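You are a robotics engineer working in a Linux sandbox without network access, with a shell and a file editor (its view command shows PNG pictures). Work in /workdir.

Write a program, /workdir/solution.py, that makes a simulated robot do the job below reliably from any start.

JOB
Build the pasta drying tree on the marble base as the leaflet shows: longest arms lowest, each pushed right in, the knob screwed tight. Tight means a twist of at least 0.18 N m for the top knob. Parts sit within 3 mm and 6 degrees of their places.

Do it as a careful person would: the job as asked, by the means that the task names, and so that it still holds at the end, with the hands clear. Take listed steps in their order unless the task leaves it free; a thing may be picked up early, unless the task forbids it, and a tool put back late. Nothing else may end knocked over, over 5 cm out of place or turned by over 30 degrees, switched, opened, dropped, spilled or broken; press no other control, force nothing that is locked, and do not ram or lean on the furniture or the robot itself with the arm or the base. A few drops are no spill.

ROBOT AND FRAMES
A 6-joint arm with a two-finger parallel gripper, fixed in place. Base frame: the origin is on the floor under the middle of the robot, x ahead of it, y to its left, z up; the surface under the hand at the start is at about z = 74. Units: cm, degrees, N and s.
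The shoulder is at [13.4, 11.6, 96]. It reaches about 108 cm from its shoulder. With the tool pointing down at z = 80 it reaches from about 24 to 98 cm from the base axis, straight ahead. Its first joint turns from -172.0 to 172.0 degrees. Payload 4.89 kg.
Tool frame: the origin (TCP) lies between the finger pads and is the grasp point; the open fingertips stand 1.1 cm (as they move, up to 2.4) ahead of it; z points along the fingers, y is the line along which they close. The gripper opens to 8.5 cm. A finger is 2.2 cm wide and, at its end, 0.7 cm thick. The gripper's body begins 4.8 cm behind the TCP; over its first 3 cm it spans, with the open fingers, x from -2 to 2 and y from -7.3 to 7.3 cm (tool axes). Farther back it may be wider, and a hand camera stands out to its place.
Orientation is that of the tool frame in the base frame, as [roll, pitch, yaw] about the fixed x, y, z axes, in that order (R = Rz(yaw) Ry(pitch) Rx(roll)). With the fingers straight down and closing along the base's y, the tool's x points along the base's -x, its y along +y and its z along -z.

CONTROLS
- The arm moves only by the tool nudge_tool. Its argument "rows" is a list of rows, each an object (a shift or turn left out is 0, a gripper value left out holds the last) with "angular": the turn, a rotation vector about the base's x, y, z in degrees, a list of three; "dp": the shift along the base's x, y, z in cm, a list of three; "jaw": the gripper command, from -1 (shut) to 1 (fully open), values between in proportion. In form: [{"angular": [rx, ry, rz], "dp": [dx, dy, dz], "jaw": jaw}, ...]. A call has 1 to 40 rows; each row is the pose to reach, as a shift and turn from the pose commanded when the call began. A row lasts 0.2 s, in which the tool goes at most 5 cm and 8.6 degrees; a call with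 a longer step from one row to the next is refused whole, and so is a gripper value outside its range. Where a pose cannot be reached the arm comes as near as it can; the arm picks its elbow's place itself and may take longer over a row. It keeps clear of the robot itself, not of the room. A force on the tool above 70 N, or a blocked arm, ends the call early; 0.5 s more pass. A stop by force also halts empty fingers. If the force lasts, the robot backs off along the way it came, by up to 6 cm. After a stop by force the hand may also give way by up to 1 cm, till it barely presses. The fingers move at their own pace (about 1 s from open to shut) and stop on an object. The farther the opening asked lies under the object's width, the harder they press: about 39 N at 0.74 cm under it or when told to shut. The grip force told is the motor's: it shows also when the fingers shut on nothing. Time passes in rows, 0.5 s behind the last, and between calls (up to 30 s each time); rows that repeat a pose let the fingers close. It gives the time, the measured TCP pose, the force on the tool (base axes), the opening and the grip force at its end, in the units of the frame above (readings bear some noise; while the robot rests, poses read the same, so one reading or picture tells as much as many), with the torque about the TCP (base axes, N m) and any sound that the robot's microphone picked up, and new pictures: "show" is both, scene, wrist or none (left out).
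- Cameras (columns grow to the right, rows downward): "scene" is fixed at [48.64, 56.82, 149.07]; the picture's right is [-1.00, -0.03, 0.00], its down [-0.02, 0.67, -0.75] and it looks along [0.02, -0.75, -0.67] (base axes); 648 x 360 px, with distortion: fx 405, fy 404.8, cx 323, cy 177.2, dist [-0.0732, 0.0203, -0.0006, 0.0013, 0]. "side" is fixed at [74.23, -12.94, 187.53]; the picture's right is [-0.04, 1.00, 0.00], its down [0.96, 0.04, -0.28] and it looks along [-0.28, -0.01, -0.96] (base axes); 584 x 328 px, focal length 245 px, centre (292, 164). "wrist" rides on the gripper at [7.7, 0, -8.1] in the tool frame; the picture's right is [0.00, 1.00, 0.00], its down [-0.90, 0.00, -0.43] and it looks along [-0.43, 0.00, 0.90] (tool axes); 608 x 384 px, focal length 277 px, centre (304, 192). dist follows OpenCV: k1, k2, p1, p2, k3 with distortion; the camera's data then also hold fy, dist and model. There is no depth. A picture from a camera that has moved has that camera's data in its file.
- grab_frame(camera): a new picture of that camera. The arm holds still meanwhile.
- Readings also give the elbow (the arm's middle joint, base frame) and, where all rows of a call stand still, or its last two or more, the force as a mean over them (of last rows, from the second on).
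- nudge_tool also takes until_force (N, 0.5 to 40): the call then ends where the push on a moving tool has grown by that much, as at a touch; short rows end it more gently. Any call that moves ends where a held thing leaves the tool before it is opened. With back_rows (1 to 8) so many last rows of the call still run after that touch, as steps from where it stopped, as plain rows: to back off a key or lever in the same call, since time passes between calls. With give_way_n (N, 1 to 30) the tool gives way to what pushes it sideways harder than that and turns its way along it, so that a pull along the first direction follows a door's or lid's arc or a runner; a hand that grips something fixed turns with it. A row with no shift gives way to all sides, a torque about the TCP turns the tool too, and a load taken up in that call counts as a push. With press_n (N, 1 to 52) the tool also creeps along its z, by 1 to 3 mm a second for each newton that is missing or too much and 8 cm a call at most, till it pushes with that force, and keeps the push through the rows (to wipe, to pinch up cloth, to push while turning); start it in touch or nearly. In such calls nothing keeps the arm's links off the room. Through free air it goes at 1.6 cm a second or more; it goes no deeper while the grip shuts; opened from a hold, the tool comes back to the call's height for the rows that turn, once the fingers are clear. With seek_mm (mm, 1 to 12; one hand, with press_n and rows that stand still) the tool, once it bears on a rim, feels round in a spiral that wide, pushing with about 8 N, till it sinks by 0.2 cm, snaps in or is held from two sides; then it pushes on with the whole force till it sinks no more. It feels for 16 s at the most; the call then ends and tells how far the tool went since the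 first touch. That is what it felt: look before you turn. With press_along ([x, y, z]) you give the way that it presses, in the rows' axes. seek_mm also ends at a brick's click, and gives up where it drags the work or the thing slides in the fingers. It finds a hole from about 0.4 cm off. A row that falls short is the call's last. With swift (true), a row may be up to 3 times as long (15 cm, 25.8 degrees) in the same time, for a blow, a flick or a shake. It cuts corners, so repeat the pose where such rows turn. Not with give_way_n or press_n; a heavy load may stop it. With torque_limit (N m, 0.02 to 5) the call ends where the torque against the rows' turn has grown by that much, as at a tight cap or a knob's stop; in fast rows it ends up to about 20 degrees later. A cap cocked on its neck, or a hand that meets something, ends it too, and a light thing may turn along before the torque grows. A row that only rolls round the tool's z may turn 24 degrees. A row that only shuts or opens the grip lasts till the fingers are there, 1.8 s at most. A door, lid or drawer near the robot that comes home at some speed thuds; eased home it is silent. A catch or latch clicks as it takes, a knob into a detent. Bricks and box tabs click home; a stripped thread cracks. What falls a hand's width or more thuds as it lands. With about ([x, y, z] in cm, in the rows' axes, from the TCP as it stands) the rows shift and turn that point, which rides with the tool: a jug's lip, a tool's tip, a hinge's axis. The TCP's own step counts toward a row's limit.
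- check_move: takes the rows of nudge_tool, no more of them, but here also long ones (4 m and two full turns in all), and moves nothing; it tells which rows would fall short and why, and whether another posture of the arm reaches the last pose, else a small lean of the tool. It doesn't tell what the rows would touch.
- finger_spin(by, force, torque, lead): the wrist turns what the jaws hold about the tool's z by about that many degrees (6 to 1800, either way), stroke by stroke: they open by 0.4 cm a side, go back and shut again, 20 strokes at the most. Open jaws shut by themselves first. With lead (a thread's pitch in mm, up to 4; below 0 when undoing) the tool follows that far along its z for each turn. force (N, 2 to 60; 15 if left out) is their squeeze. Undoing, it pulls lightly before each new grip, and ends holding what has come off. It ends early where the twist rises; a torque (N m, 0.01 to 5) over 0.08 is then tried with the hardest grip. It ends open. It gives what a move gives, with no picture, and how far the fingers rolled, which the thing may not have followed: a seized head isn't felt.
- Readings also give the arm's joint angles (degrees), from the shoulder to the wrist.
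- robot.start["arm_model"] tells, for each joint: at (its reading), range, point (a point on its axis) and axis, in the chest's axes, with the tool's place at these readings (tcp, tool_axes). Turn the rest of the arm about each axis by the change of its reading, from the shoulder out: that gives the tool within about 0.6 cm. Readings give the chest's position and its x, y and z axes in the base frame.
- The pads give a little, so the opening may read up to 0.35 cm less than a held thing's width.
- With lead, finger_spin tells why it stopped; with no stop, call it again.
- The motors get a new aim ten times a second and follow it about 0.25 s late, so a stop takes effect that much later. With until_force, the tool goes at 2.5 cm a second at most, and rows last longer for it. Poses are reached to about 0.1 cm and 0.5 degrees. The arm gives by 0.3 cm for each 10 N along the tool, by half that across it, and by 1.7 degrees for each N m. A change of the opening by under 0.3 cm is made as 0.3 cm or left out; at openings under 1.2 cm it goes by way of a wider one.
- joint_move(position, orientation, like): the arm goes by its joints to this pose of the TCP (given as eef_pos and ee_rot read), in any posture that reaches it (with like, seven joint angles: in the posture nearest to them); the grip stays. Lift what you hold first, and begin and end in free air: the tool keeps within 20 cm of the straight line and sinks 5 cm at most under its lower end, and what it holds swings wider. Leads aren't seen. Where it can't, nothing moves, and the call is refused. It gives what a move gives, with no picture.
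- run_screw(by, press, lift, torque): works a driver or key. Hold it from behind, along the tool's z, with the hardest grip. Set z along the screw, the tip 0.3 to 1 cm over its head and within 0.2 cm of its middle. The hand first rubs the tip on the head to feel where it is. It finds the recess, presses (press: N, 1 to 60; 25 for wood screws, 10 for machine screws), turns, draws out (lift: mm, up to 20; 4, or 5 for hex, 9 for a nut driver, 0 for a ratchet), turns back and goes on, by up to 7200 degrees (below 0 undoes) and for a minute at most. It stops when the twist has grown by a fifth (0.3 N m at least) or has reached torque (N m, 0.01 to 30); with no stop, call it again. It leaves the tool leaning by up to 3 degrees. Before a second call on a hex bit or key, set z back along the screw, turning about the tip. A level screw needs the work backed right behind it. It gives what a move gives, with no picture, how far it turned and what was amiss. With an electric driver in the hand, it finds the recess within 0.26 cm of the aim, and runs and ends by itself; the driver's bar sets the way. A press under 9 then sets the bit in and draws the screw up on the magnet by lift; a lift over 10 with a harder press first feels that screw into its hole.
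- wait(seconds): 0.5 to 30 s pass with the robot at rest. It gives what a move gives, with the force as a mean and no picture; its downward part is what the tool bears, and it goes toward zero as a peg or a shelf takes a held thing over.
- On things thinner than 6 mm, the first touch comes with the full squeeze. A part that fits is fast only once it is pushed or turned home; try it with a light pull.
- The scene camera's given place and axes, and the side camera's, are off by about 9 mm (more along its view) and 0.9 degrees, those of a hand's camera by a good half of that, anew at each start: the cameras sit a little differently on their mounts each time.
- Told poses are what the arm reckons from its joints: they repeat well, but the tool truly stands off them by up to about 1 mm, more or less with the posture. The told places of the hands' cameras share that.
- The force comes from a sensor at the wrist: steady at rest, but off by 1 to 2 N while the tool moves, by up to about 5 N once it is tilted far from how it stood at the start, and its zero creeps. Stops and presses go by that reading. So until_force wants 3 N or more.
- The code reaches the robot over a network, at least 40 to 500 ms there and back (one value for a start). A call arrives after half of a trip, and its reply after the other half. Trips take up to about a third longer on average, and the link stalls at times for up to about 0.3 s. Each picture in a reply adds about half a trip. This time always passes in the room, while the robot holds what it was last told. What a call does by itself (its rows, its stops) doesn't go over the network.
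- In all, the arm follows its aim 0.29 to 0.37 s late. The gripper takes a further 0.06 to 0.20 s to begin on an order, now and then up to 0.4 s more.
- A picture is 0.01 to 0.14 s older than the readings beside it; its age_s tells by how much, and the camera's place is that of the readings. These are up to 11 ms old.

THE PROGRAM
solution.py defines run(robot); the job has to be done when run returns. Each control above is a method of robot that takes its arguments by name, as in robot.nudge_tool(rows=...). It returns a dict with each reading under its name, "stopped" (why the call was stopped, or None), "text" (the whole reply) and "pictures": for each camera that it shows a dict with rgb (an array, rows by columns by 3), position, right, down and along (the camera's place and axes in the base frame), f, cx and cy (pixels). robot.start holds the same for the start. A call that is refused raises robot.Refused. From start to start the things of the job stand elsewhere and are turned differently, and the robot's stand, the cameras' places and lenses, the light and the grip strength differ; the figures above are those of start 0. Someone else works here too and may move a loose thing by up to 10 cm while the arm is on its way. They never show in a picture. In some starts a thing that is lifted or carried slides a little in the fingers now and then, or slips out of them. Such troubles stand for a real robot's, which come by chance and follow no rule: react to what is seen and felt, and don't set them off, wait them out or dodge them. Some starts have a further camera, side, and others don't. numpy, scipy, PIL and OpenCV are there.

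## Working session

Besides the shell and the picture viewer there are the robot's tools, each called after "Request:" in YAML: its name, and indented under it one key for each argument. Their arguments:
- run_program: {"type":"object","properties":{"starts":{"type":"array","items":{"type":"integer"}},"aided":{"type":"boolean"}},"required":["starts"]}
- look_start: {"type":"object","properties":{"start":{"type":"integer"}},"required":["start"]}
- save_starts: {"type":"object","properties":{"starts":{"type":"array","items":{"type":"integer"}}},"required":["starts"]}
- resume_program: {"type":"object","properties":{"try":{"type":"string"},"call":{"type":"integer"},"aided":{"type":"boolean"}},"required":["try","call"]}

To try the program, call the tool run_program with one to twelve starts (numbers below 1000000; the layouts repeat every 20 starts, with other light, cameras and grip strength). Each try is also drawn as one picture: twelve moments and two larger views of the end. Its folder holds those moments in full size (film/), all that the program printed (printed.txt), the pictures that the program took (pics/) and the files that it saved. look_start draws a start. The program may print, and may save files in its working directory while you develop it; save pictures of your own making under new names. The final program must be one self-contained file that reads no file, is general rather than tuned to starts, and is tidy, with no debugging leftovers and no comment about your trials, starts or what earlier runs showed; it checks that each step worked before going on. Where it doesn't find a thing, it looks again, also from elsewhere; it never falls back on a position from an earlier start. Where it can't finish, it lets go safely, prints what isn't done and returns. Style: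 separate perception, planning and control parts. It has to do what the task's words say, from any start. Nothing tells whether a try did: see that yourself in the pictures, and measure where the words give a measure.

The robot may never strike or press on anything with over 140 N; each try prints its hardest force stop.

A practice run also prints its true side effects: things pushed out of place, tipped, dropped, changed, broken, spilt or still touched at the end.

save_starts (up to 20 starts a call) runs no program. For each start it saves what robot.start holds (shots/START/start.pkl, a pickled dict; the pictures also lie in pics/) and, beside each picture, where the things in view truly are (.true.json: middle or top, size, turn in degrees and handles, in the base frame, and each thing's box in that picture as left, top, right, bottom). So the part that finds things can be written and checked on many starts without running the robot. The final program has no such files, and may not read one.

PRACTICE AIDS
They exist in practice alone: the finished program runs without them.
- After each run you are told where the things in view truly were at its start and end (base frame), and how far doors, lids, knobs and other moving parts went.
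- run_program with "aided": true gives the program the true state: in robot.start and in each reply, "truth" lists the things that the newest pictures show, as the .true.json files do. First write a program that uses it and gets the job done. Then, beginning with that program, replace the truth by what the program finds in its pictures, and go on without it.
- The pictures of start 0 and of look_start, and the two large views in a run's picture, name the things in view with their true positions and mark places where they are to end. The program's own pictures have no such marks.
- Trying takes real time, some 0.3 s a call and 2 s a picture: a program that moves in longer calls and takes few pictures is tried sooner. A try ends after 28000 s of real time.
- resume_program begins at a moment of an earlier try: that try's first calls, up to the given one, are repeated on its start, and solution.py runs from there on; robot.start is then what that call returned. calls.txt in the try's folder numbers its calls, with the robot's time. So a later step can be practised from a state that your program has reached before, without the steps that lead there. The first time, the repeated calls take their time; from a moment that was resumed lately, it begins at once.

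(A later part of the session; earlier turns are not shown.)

```bash
cd /workdir; ls; wc -l src/*.py dev/*.py; cat mk.sh
```

```text
dev
env.py
fake.py
lc.py
lg.py
mk.sh
ortho.py
ortho2.py
pics
runs
shots
solution.py
src
src_019
start0
t.py
t2.py
t_kin.py
t_plan.py
tr.py
v
vw.py
   121 src/a0_base.py
   117 src/a1_things.py
   105 src/a2_see.py
   224 src/a2b_fit.py
    60 src/a2bb_rod.py
   220 src/a2c_find.py
   161 src/a3_plan.py
   254 src/a3b_grasp.py
   130 src/a4_control.py
   341 src/a5_job.py
    18 dev/e1.py
    23 dev/e10.py
    42 dev/e11.py
    38 dev/e12.py
    15 dev/e13.py
    15 dev/e2.py
    22 dev/e3.py
    17 dev/e4.py
    26 dev/e5.py
    16 dev/e6.py
    20 dev/e7.py
    20 dev/e8.py
    28 dev/e9.py
   118 dev/lib0.py
    71 dev/rec.py
    18 dev/x.py
  2240 total
#!/bin/bash
cd /workdir; if [ "$1" = final ]; then cat src/a*.py > solution.py; else cat src/a*.py dev/rec.py "$@" > solution.py; fi; python -m pyflakes solution.py 2>/dev/null; python -c "import ast;ast.parse(open('solution.py').read())"
```

```bash
cd /workdir; cat src/a0_base.py src/a1_things.py
```

```text
"""Builds the pasta drying tree on its marble base.

The hand camera surveys the table. Then, in the leaflet's order, each part is looked at again,
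gripped, measured in the hand against the rod or its socket, and put in under a force limit.
Sections: geometry, things, perception, planning, control, job. Units: cm, degrees, N.
"""
from collections import namedtuple
from dataclasses import dataclass
from functools import cached_property
from itertools import islice, product

import cv2
import numpy as np
from scipy.optimize import least_squares
from scipy.spatial.transform import Rotation


class Trouble(Exception):
    """A step did not work."""


class Slipped(Trouble):
    """The hand has lost its part."""


# ======================================================================================
# Geometry. A pose is a 4 x 4 matrix.
# ======================================================================================

UP = np.array([0.0, 0.0, 1.0])


def unit(v):
    return np.asarray(v, float) / np.linalg.norm(v, axis=-1, keepdims=True)


def dot(a, b):
    return np.sum(a * b, -1)


def heading(degrees):
    """The level unit vector with this azimuth."""
    a = np.radians(degrees)
    return np.stack([np.cos(a), np.sin(a), np.zeros_like(a)], -1)


def azimuth(v):
    return np.degrees(np.arctan2(v[1], v[0]))


def wrap(angle, period=360.0):
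    return (angle + period / 2) % period - period / 2


def turn(*vector):
    """The rotation matrix of a rotation vector."""
    return Rotation.from_rotvec(vector, degrees=True).as_matrix()


def turn_vector(matrix):
    return Rotation.from_matrix(matrix).as_rotvec(degrees=True)


def pose(position=(0, 0, 0), rotation=np.eye(3)):
    result = np.eye(4)
    result[:3, :3], result[:3, 3] = rotation, position
    return result


def inverse(frame):
    return pose(-frame[:3, :3].T @ frame[:3, 3], frame[:3, :3].T)


def place(frame, points):
    """Points given in the frame, in the frame's parent."""
    return np.asarray(points) @ frame[:3, :3].T + frame[:3, 3]


def shifted(frame, shift):
    return pose(frame[:3, 3] + shift, frame[:3, :3])


def backed(frame, distance):
    """The frame drawn back along its own z."""
    return frame @ pose(-distance * UP)


def nudged(frame, change):
    """The frame shifted by change[:3] and turned by change[3:], both in its own axes."""
    return frame @ pose(change[:3], turn(*change[3:]))


def offset(frame, other):
    """The change that nudges the frame onto the other."""
    step = inverse(frame) @ other
    return np.r_[step[:3, 3], turn_vector(step[:3, :3])]


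def upright(position, yaw=0.0):
    return pose(position, turn(0, 0, yaw))


def lying(position, yaw):
    """A frame whose z is level at this azimuth and whose x points up."""
    return pose(position, np.c_[UP, np.cross(heading(yaw), UP), heading(yaw)])


def levelled(frame, height):
    """The frame moved to this height, with its z swung level."""
    swing = np.degrees(np.arcsin(frame[2, 2])) * unit(np.cross(UP, frame[:3, 2]))
    return pose((*frame[:2, 3], height), turn(*swing) @ frame[:3, :3])


def leaning(yaw, tilt):
    """Tool axes with the camera side toward yaw and the fingers tilted that way from straight down."""
    return turn(0, 0, yaw) @ np.diag([1.0, -1.0, -1.0]) @ turn(0, tilt, 0)


def box_corners(*spans):
    return np.array(list(product(*spans)), float)


# ======================================================================================
# Things: the robot's hand and the parts of the kit.
# ======================================================================================

TABLE, TABLE_DEPTH = 74.0, 55.0
WIDEST = 8.53
CAMERA_MOUNT = pose([7.69, 0.0, -8.11], turn(0, -25.5, 0) @ turn(0, 0, 90))


def fingertip(opening):
    """How far the fingertips stand ahead of the TCP."""
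    return 1.1 + np.sqrt(5.7 ** 2 - (opening / 2 - 0.6) ** 2) - 4.37


@dataclass(frozen=True, eq=False)
class Kind:
    """A turned shape about the z axis, with its origin in its middle."""
    name: str
    family: str
    profile: np.ndarray  # (radius, z) from bottom to top
    dark: bool = False

    @property
    def length(self):
        return 2 * self.profile[-1, 1]

    @property
    def radius(self):
        return self.profile[:, 0].max()

    @property
    def sockets(self):
        """The azimuths of a hub's sockets; the faces of its square bore lie at 0, 90, ..."""
        return [yaw + 45 * self.dark for yaw in range(0, 360, 90) if self.family == "hub"]


def mirrored(length, *end):
    """The profile of a shape with two like ends, each given as (radius, distance from the end)."""
    half = np.array(end) - (0, length / 2)
    return np.r_[half, half[::-1] * (1, -1)]


SLEEVE_END = (1.5, 0), (1.5, 0.5), (1.2, 1.4)
LONG_SLEEVE = Kind("long sleeve", "sleeve", mirrored(10.0, *SLEEVE_END))
SHORT_SLEEVE = Kind("short sleeve", "sleeve", mirrored(3.6, *SLEEVE_END))
PALE_HUB = Kind("pale hub", "hub", mirrored(2.4, (2.65, 0), (2.8, 0.15)))
DARK_HUB = Kind("dark hub", "hub", PALE_HUB.profile, dark=True)
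ARMS = LONG_ARM, MEDIUM_ARM, SHORT_ARM = [Kind(f"{size} arm", "arm", mirrored(length, (0.35, 0), (0.5, 0.15)))
                                          for size, length in (("long", 16.0), ("medium", 13.0), ("short", 10.0))]
KNOB = Kind("knob", "knob", np.array([(1.15, -2.02), (1.15, -0.57), (1.7, 0.03), (1.7, 0.93), (1.18, 1.53),
                                      (0.05, 2.02)]), dark=True)
STUD = Kind("stud", "base", np.array([(0.3, -0.69), (0.3, 0.5), (0.25, 0.62), (0.15, 0.69)]))
MARBLE = Kind("marble base", "base", mirrored(2.4, (8.3, 0), (8.5, 0.2)))

LEAFLET_STEPS = ([LONG_SLEEVE, PALE_HUB] + [LONG_ARM] * 4 + [SHORT_SLEEVE, DARK_HUB] + [MEDIUM_ARM] * 4
                 + [SHORT_SLEEVE, PALE_HUB] + [SHORT_ARM] * 4 + [KNOB])

SQUARE_BORE, ROUND_BORE, SOCKET_WIDTH, SOCKET_DEPTH = 0.86, 1.2, 1.05, 2.0
DROOP = 3.0  # of an arm in its socket
ROD_WIDTH, THREAD_PITCH = 0.8, 1.0  # the pitch in mm
ROD_SHOULDER = 25.5  # above the middle of the marble
RACK_HEIGHT = 2.09  # of an arm's axis above the table
LEAFLET_WIDTH, LEAFLET_HEIGHT, LEAFLET_DEPTH = 42.0, 26.7, 13.0


@dataclass
class Solid:
    """A box (three half sizes) or a cylinder along z (radius and half length)."""
    frame: np.ndarray
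    half: tuple

    def distance(self, points):
        local = np.abs((points - self.frame[:3, 3]) @ self.frame[:3, :3])
        if len(self.half) == 2:
            local = np.stack([np.hypot(local[..., 0], local[..., 1]), local[..., 2]], -1)
        over = local - self.half
        return np.linalg.norm(np.maximum(over, 0), axis=-1) + np.minimum(over.max(-1), 0)

    def hides(self, points, eye):
        """Which points lie in or behind the solid, as seen from the eye."""
        start, way = place(inverse(self.frame), eye), (points - eye) @ self.frame[:3, :3] + 1e-9
        half = np.array(self.half)[[-len(self.half), 1 if len(self.half) == 3 else 0, -1]]
        one, other = (half - start) / way, (-half - start) / way
        enters, leaves = np.minimum(one, other).max(-1), np.maximum(one, other).min(-1)
        if len(self.half) == 2:
            square = dot(way[..., :2], way[..., :2])
            middle = -(way[..., :2] @ start[:2]) / square
            root = np.sqrt(np.maximum(middle ** 2 - (start[:2] @ start[:2] - half[0] ** 2) / square, 0))
            enters, leaves = np.maximum(enters, middle - root), np.minimum(leaves, middle + root)
        return np.maximum(enters, 0) < np.minimum(leaves, 1)


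@dataclass(eq=False)
class Part:
    kind: Kind
    pose: np.ndarray

    @property
    def centre(self):
        return self.pose[:3, 3]

    @property
    def stands(self):
        return abs(self.pose[2, 2]) > 0.9

    def solid(self, margin=0.0):
        return Solid(self.pose, (self.kind.radius + margin, self.kind.length / 2 + margin))


def leaflet_solids(frame, margin):
    """The leaning sheet and the prop behind it; the frame lies mid on its lower edge, x toward the prop."""
    lean = np.degrees(np.arctan2(LEAFLET_DEPTH, LEAFLET_HEIGHT))
    sheet = frame @ pose([LEAFLET_DEPTH / 2, 0, LEAFLET_HEIGHT / 2], turn(0, lean, 0))
    half = np.array([0.2, LEAFLET_WIDTH / 2, np.hypot(LEAFLET_DEPTH, LEAFLET_HEIGHT) / 2])
    return [Solid(sheet, half + margin), Solid(sheet @ pose([6, 0, -3]), half + (6, 0, -3) + margin),
            Solid(frame @ pose([10, 0, 0]), half * (0, 1, 0) + (10, 0, 0.5) + margin)]
```

```bash
cd /workdir; cat src/a2_see.py src/a2b_fit.py src/a2bb_rod.py
```

```text
# ======================================================================================
# Perception
# ======================================================================================

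@dataclass
class HandCamera:
    """What is learnt about the hand camera while the job runs."""
    error: tuple = (0.0,) * 6  # its true place against the told one, in its own axes
    cast: float = 0.0  # the warmth that grey has in its pictures


def ramp(value, low, high):
    return np.clip((value - low) / (high - low), 0, 1)


def warmth(rgb):
    return np.log((rgb[..., 0] + 8.0) / (rgb[..., 2] + 8.0))


def brightness(rgb):
    return np.log(rgb[..., 1] + 8.0)


class View:
    """One picture from the hand camera."""

    def __init__(self, picture, hand_camera, opening):
        self.rgb = np.asarray(picture["rgb"])
        axes = np.c_[picture["right"], picture["down"], picture["along"]]
        self.told = pose(picture["position"], Rotation.from_matrix(axes).as_matrix())
        self.smooth = cv2.GaussianBlur(np.float32(self.rgb), (0, 0), 0.6)
        self.tool = self.told @ inverse(CAMERA_MOUNT)
        self.focal, self.centre = picture["f"], np.array([picture["cx"], picture["cy"]])
        self.hand_camera, self.opening = hand_camera, opening

    @property
    def camera(self):
        return nudged(self.told, self.hand_camera.error)

    @cached_property
    def edge_energy(self):
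        """The products of the picture's slopes, xx, xy and yy, blurred so that a thin line counts as one edge."""
        dx, dy = (cv2.Sobel(self.smooth, -1, *order, scale=1 / 8) for order in ((1, 0), (0, 1)))
        return cv2.GaussianBlur(np.dstack([dot(dx, dx), dot(dx, dy), dot(dy, dy)]), (0, 0), 0.8)

    def project(self, points):
        local = place(inverse(self.camera), points)
        return self.centre + self.focal * local[..., :2] / np.maximum(local[..., 2:], 0.5)

    def colours(self, pixels):
        """The colours at a two-dimensional array of pixels."""
        return cv2.remap(self.smooth, np.float32(pixels), None, cv2.INTER_LINEAR, borderMode=cv2.BORDER_REPLICATE)

    def shows(self, pixels, margin=4):
        """Which pixels lie inside the picture."""
        return np.all((pixels > margin) & (pixels < np.array(self.rgb.shape[1::-1]) - margin - 1), -1)

    def rays(self, pixels):
        """Lines of sight in the camera's own axes."""
        return unit(np.c_[(pixels - self.centre) / self.focal, np.ones(len(pixels))])

    def hand_mask(self, margin):
        """The pixels that the gripper covers, and those within the margin of them."""
        mask = np.zeros(self.rgb.shape[:2], np.uint8)
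        gap, tip = self.opening / 2, fingertip(self.opening)
        pad = np.r_[box_corners((-1.1, 1.1), (gap, gap + 0.75), [tip]),
                    box_corners((-1.1, 1.1), (gap, gap + 1.3), (tip - 0.65, tip - 3.8))]
        link = np.r_[box_corners((-1.9, 1.9), (gap - 0.3, gap + 2.2), [tip - 3.9]),
                     box_corners((-1.9, 1.9), (0, 7.3), [-6.0])]
        for piece, side in product((pad, link), (1, -1)):
            outline = cv2.convexHull(self.project(place(self.tool, piece * (1, side, 1))).astype(np.int32))
            cv2.fillConvexPoly(mask, outline, 1)
        return cv2.dilate(mask, np.ones((2 * margin + 1,) * 2, np.uint8)) > 0


def calibrate(views):
    """The mount error that best makes the lines of sight to matching spots meet."""
    sift, matcher = cv2.SIFT_create(1200, contrastThreshold=0.02, enable_precise_upscale=True), cv2.BFMatcher()
    spots = []
    for view in views:
        keys, looks = sift.detectAndCompute(cv2.cvtColor(view.rgb, cv2.COLOR_RGB2GRAY), np.uint8(~view.hand_mask(25)))
        spots.append((view.rays(np.array([key.pt for key in keys]).reshape(-1, 2)), looks))
    pairs = np.array([(i, j, *spots[i][0][best.queryIdx], *spots[j][0][best.trainIdx])
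                      for i in range(len(views)) for j in range(i) if min(len(spots[i][0]), len(spots[j][0])) > 1
                      for best, second in matcher.knnMatch(spots[i][1], spots[j][1], 2)
                      if best.distance < 0.7 * second.distance])
    told = np.array([view.told for view in views])

    def misses(error, chosen):
        cameras = told @ nudged(np.eye(4), error)
        one, other = cameras[chosen[:, 0].astype(int)], cameras[chosen[:, 1].astype(int)]
        ray = np.einsum("nij,nj->ni", one[:, :3, :3], chosen[:, 2:5])
        other_ray = np.einsum("nij,nj->ni", other[:, :3, :3], chosen[:, 5:8])
        baseline = (one - other)[:, :3, 3]
        normal, other_normal = np.cross(baseline, ray), np.cross(baseline, other_ray)
        spread = np.sqrt(dot(normal, normal) + dot(other_normal, other_normal)) + 1e-9
        return views[0].focal * dot(normal, other_ray) / spread

    error = np.zeros(6)
    for gate in (15.0, 4.0, 1.5):
        chosen = pairs[np.abs(misses(error, pairs)) < gate]
        error = least_squares(lambda e: np.r_[misses(e, chosen), np.tile(e / 8, 100)], error,
                              loss="cauchy", f_scale=gate / 4).x
    return error


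# ---- Fitting a shape to the edges in pictures ----

FLANK, RIM, HOLE = range(3)  # sorts of edges: the long sides of an arm, all other outlines, and mouths of holes


def contour(kind, eye):
    """Samples of the edges that a shape shows to an eye in its own frame.

    Rows of point, tangent, direction away from the wood, and the sort of edge."""
    spacing = max(0.1, np.linalg.norm(eye) / 90)
    (radii, levels), steps = kind.profile.T, np.diff(kind.profile, axis=0)
    normals = np.r_[[(0, -1)], unit(steps[:, ::-1] * (1, -1)), [(0, 1)]]
    found = []

    def add(points, tangents, outward, sort):
        points, tangents, outward = np.broadcast_arrays(points, tangents, outward)
        found.append(np.c_[points, tangents, outward, np.full(len(points), sort)])

    for radius, level, below, above in zip(radii, levels, normals, normals[1:]):
        out = heading(np.linspace(0, 360, int(6.3 * radius / spacing) + 12, endpoint=False))
        points = radius * out + level * UP
        lower, upper = (dot(n[0] * out + n[1] * UP, eye - points) for n in (below, above))
        edge = lower * upper < 0
        if below[0] * above[1] > below[1] * above[0]:
            add(points[edge], np.cross(UP, out[edge]), (below + above)[0] * out[edge] + (below + above)[1] * UP, RIM)
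    for (radius, level), step, normal in zip(kind.profile, steps, normals[1:]):
        cosine = (radius - normal[1] / normal[0] * (eye[2] - level)) / (np.hypot(*eye[:2]) + 1e-9)
        count = int(np.linalg.norm(step) / spacing)
        if abs(cosine) < 1 and count:
            for out in heading(azimuth(eye) + np.degrees(np.arccos(cosine)) * np.array([1, -1])):
                along = step[0] * out + step[1] * UP
                shares = (np.arange(count)[:, None] + 0.5) / count
                add(radius * out + level * UP + shares * along, along, normal[0] * out + normal[1] * UP,
                    FLANK if kind.family == "arm" else RIM)

    end = np.sign(eye[2]) * levels[-1] * UP
    out = heading(np.arange(0, 360, 15.0))
    if abs(unit(eye - end)[2]) > 0.4 and kind.family == "sleeve":
        add(end - 0.1 * unit(end) + ROUND_BORE / 2 * out, np.cross(UP, out), -out, HOLE)
    if abs(unit(eye - end)[2]) > 0.4 and kind.family == "hub":
        for face in out[::6]:
            along = np.cross(UP, face)
            shares = np.linspace(-0.3, 0.3, int(3 / spacing))[:, None]
            add(end + SQUARE_BORE / 2 * face + shares * along, along, -face, HOLE)
    for axis in heading(np.array(kind.sockets)):
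        if unit(eye - kind.radius * axis) @ axis > 0.15:
            spokes = out[:, :1] * np.cross(UP, axis) + out[:, 1:2] * UP
            depth = np.sqrt(kind.radius ** 2 - (SOCKET_WIDTH / 2 * out[:, :1]) ** 2)
            add(depth * axis + SOCKET_WIDTH / 2 * spokes, np.cross(axis, spokes), -spokes, HOLE)

    samples = np.vstack(found)
    sight = samples[:, None, :3] + np.geomspace(0.2, 8, 16)[:, None] * unit(eye - samples[:, :3])[:, None]
    inside = np.interp(sight[..., 2], levels, radii, left=0, right=0) - np.hypot(sight[..., 0], sight[..., 1])
    return samples[inside.max(1) < 0.03]


def behind_fingers(view, points):
    """Which points the fingers hide, or come close to hiding."""
    local, eye = (place(inverse(view.tool), each) for each in (points, view.camera[:3, 3]))
    x, y, z = np.moveaxis(local[:, None] + np.linspace(0, 0.9, 90)[:, None] * (eye - local)[:, None], -1, 0)
    gap, back = view.opening / 2, fingertip(view.opening) - z
    pads = (np.abs(x) < 1.25) & (np.abs(np.abs(y) - gap - 0.6) < 0.85) & (back > -0.1) & (back < 4)
    links = (np.abs(x) < 2.0) & (np.abs(y) < 7.5) & (back > 3.7) & ((np.abs(y) > gap - 0.6) | (z < -3.9))
    return (pads | links).any(1)


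def find_edges(view, pixels, normals, wooden, darkening, reach):
    """Along each normal: how far off the best edge lies, and its weight from 0 to 1.

    An edge may lead from wood to something else if wooden is set, and from bright to dark where darkening is."""
    steps = np.arange(-reach - 3, reach + 3.1, 0.5)
    rgb = view.colours(pixels[:, None] + steps[:, None] * normals[:, None])
    warm, bright = warmth(rgb) - view.hand_camera.cast, brightness(rgb)
    wood = np.maximum(ramp(warm, 0.12, 0.3), ramp(rgb[..., 0], 195, 240))
    inner, outer, steps = np.s_[:, 1:-9], np.s_[:, 9:-1], steps[5:-5]
    darker = bright[inner] - bright[outer]
    stands_out = np.maximum(warm[inner] - warm[outer], 0) * 2 + 0.7 * darker * (1 - ramp(warm[outer], 0.3, 0.6))
    stands_out = np.maximum(stands_out, np.maximum(1.5 * (warm[inner] - warm[outer]), 0.3 * np.abs(darker)))
    likely = np.maximum(darkening[:, None] * 1.5 * darker, wooden * stands_out * wood[inner])
    slope = np.linalg.norm(rgb[:, 6:-4] - rgb[:, 4:-6], axis=-1)
    before, here, after = slope[:, :-2], slope[:, 1:-1], slope[:, 2:]
    score = np.tanh(2 * likely[:, 1:-1]) * np.tanh(here / 20) * ((here >= before) & (here > after))
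    best = np.arange(len(pixels)), np.argmax(score * np.exp(-0.5 * (steps[1:-1] / reach) ** 2), 1)
    vertex = 0.25 * (before - after)[best] / np.minimum((before - 2 * here + after)[best], -1e-6)
    return steps[1:-1][best[1]] + np.clip(vertex, -0.25, 0.25), np.maximum(score[best], 0)


@dataclass
class Fit:
    pose: np.ndarray
    support: np.ndarray  # for each sort of edge, the share that the pictures bear out; NaN if none is in view

    @property
    def outer(self):
        """The lesser support of flanks and rims."""
        return np.nan_to_num(np.fmin(self.support[FLANK], self.support[RIM]))

    @property
    def overall(self):
        return np.nansum(self.support) / max(np.isfinite(self.support).sum(), 1)


def fit(kind, guess, views, spread, reaches=(8, 5, 3, 2, 2), held=False, screens=()):
    """Refines the pose of a shape; spread is how sure the guess is, along and about its own axes.

    A held shape's pose is in the tool frame. The screens are solids that may hide it."""
    change = np.zeros(7)  # the last entry: by how many pixels blur swells the outline
    prior = 1 / np.r_[spread, 0.3]
    for reach in reaches:
        slopes, gaps, weights, sorts = [], [], [], []
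        for view in views:
            frame = (view.tool if held else np.eye(4)) @ nudged(guess, change[:6])
            eye = view.camera[:3, 3]
            samples = contour(kind, place(inverse(frame), eye))
            points = place(frame, samples[:, :3])
            seen = view.shows(view.project(points)) & ~behind_fingers(view, points)
            for screen in screens:
                seen &= ~screen.hides(points, eye)
            if not seen.any():
                continue
            local, tangents, outward, sort = np.split(samples[seen], (3, 6, 9), 1)
            pixels = view.project(points[seen])
            along, away = (view.project(place(frame, local + 0.01 * d)) - pixels for d in (tangents, outward))
            normals = unit(along[:, ::-1] * (1, -1) + 1e-12)
            normals *= np.where(dot(normals, away) < 0, -1, 1)[:, None]
            stone = kind is MARBLE
            gap, weight = find_edges(view, pixels, normals, not stone, (sort[:, 0] == HOLE) | stone, reach)
            moves = [dot(view.project(place(nudged(frame, d), local)) - pixels, normals) for d in np.eye(6) / 100]
            slopes.append(np.c_[100 * np.transpose(moves), sort != HOLE])
            gaps.append(gap - change[6] * (sort[:, 0] != HOLE))
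            weights.append(weight)
            sorts.append(sort[:, 0])
        if not slopes:
            return Fit(guess, np.full(3, np.nan))
        slopes, gaps, weights, sorts = map(np.concatenate, (slopes, gaps, weights, sorts))
        step = np.zeros(7)
        for scale in (reach / 2, reach / 3, reach / 4, reach / 4):
            trust = weights / (1 + ((gaps - slopes @ step) / scale) ** 2)
            step = np.linalg.solve(slopes.T * trust @ slopes + np.diag(prior ** 2),
                                   slopes.T @ (trust * gaps) - prior ** 2 * change)
        change += step
    agree = (np.abs(gaps - slopes @ step) < 1.2) & (weights > 0.15)
    return Fit(nudged(guess, change[:6]),
               np.array([agree[sorts == sort].mean() if (sorts == sort).sum() > 4 else np.nan for sort in range(3)]))


def fit_held(kind, guess, views):
    """The pose in the tool frame of a part that was gripped at the guess, and may have slid or tipped since."""
    spread, least = (0.2, 0.2, 0.2, 0.3, 0.3, 6), 0.4
    if kind.family == "arm":
        # The camera can hardly tell an arm's height, so the height is kept unless the tip is clearly off.
        found = fit(kind, guess, views, (0.01, 0.1, 0.15, 0.7, 0.05, 0.1), (5, 3, 2, 2), held=True)
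        if found.outer > 0.6 and abs(offset(guess, found.pose)[2]) < 0.18:
            return found.pose
        spread, least = (0.15, 0.1, 0.04, 0.7, 1.0, 0.1), 0.65
    up, pads = UP @ views[-1].tool[:3, :3], pose((fingertip(2 * kind.radius) - 1) * UP)
    slender, fits = kind.length > 5 * kind.radius, []
    for slide, tip in product((0, 0.3, 0.6, 1.0), (0, 3, -3, 7, -7, 12, -12) if slender else [0]):
        start = shifted(pads @ pose(0, turn(0, tip, 0)) @ inverse(pads) @ guess, -slide * up)
        found = fit(kind, start, views, spread, (5, 3, 2, 2), held=True)
        fits.append((found.overall - 0.1 * slide - 0.015 * abs(tip), found))
        if fits[0][0] > 0.85:
            break
    found = max(fits, key=lambda each: each[0])[1]
    return found.pose if found.outer > least else guess


def fit_resting(part, views, screens, reaches, askew=False):
    """Fits a part that stands, lies level or, if that is allowed, lies askew. A hub's yaw need not be known."""
    kind, guess = part.kind, part.pose
    if askew:
        found = fit(kind, guess, views, (0.5, 0.5, 0.5, 3, 3, 0.1), reaches, screens=screens)
        usual = [height for height in (RACK_HEIGHT, kind.radius) if abs(found.pose[2, 3] - TABLE - height) < 0.25]
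        if not usual or abs(found.pose[2, 2]) > 0.03:
            return found
        guess, reaches = levelled(found.pose, TABLE + usual[0]), (3, 2, 2)
    spread = (0.5, 0.5, 0.05, 0.1, 0.1, 10) if part.stands else (0.02, 0.4, 0.5, 3, 0.1, 0.1)
    found = fit(kind, guess, views, spread, reaches, screens=screens)
    if kind.family == "hub" and found.outer > 0.5 and not found.support[HOLE] > 0.8:
        turned = [fit(kind, found.pose @ upright(0, yaw), views, spread, (4, 3, 2, 2), screens=screens)
                  for yaw in range(0, 90, 15)]
        found = max(turned, key=lambda each: np.nansum(each.support))
    return found


def fit_marble(guess, views, screens=()):
    return fit(MARBLE, guess, views, (1, 1, 0.05, 0.1, 0.1, 0.1), screens=screens)


def marble_has_stayed(site, views):
    found = fit_marble(site.marble.pose, views, site.tree()[1:])
    return found.outer > 0.4 and np.linalg.norm(offset(site.marble.pose, found.pose)[:2]) < 0.25


def fit_hub(site, hub, views, screens):
    """Fits a hub that is built in; it has some play round the rod."""
    fits = []
    for yaw in (0, 5, -5, 10, -10):
        guess = site.rod @ hub.pose @ upright(0, yaw)
        fits.append(fit(hub.kind, guess, views, (0.1, 0.1, 0.08, 0.2, 0.2, 2), screens=site.tree(hub)[1:] + screens))
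        if fits[-1].support[HOLE] > 0.6:
            return fits[-1]
    return fits[0]


def sagging(kind, seat, lack):
    """The pose of an arm that hangs in its socket and lacks this much to its seat."""
    mouth = place(seat, (kind.length / 2 - SOCKET_DEPTH) * UP)
    droop = DROOP * SOCKET_DEPTH / (SOCKET_DEPTH - np.clip(lack, 0, 1.3))
    return pose(mouth, turn(*droop * np.cross(seat[:3, 2], UP))) @ pose(-mouth) @ backed(seat, lack)


def fit_in_socket(site, part, views):
    """Fits an arm that is built in."""
    fits = []
    for lack, yaw in product((0, 0.5, 1.0), (0, 2, -2, 4.5, -4.5)):
        guess = sagging(part.kind, site.rod @ upright(0, yaw) @ part.pose, lack)
        found = fit(part.kind, guess, views, (0.1, 0.2, 0.3, 1, 0.5, 0.1), (6, 4, 3, 2, 2), screens=site.tree(part)[1:])
        fits.append((found.overall - 0.1 * lack - 0.01 * abs(yaw), found))
        if fits[-1][0] > 0.85:
            break
    return max(fits, key=lambda each: each[0])[1]


# ---- The rod: its frame lies on its shoulder, with x across two of its faces ----

def rod_contour(eye):
    """Rows of point and tangent on the edges that the top of the rod shows to an eye in its frame."""
    faces, half = heading(np.arange(0, 360, 90)), ROD_WIDTH / 2
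    found = []
    for face, onward in zip(faces, np.roll(faces, -1, 0)):
        found += [np.r_[half * face + share * onward, onward] for share in np.linspace(-0.35, 0.35, 20)]
        if max(eye @ face, eye @ onward) > half:
            found += [np.r_[0.96 * half * (face + onward) - depth * UP, UP] for depth in np.linspace(0.2, 3.5, 7)]
    found, middle = np.array(found), STUD.length / 2 * UP
    found = found[~Part(STUD, pose(middle)).solid(0.04).hides(found[:, :3], eye)]
    outline = contour(STUD, eye - middle)[:, :6] + np.r_[middle, 0, 0, 0]
    return np.r_[found, outline[outline[:, 2] > 0.4]]


def rod_scores(view, frame, shifts, held):
    """How well the picture's edges fit the rod, for each shift in pixels; 0 if too little of it is in view."""
    eye = view.camera[:3, 3]
    samples = rod_contour(place(inverse(frame), eye))
    points = place(frame, samples[:, :3])
    seen = view.shows(view.project(points)) & ~behind_fingers(view, points)
    if held:
        seen &= ~Solid(view.tool @ held.frame, held.half).hides(points, eye)
    if seen.mean() < 0.6:
        return np.zeros(len(shifts))
    pixels = view.project(points[seen])
    x, y = unit(view.project(points[seen] + 0.01 * samples[seen, 3:] @ frame[:3, :3].T) - pixels).T
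    energy = cv2.remap(view.edge_energy, np.float32(pixels + shifts[:, None]), None, cv2.INTER_LINEAR)
    return np.log1p(np.maximum(dot(energy, np.c_[y * y, -2 * x * y, x * x]), 0) / 30).mean(1)


def fit_rod(guess, views, reach, turns=(0,), held=None):
    """The rod's frame, within reach of the guess and at about one of these turns from it; None if it isn't there.

    Held is a solid in the tool frame that may hide it."""
    def pixel_shifts(view, frame, shifts):
        return view.project(frame[:3, 3] + shifts) - view.project(frame[:3, 3])

    across = np.arange(-reach, reach + 0.01, 0.04)
    shifts, frames = box_corners(across, across, (-0.08, 0, 0.08)), [guess @ upright(0, yaw) for yaw in turns]
    table = np.array([sum(rod_scores(view, frame, pixel_shifts(view, frame, shifts), held) for view in views)
                      for frame in frames])
    which, shift = np.unravel_index(table.argmax(), table.shape)
    rough = shifted(frames[which], shifts[shift])

    shifts = box_corners(*[np.arange(-3, 3.1, 0.2)] * 2)
    frames = [rough @ upright(0, yaw) for yaw in (np.arange(-8, 8.1, 0.5) if len(turns) > 1 else [0])]
    table = np.array([[rod_scores(view, frame, shifts, held) for view in views] for frame in frames])
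    which = table.max(2).sum(1).argmax()
    aside = [rod_scores(view, frames[which], 12 * heading(np.arange(0, 360, 20))[:, :2], held).mean() for view in views]
    clear = [(view, shifts[scores.argmax()]) for view, scores, ground in zip(views, table[which], aside)
             if scores.max() > ground + 1.0]
    if len(clear) < max(len(views) / 2, min(len(views), 2)):
        return None
    move = least_squares(lambda d: np.concatenate([pixel_shifts(view, rough, d) - seen for view, seen in clear] + [d]),
                         np.zeros(3), loss="soft_l1").x
    return shifted(frames[which], move * (1, 1, 0) + (guess - rough)[2, 3] * UP)
```

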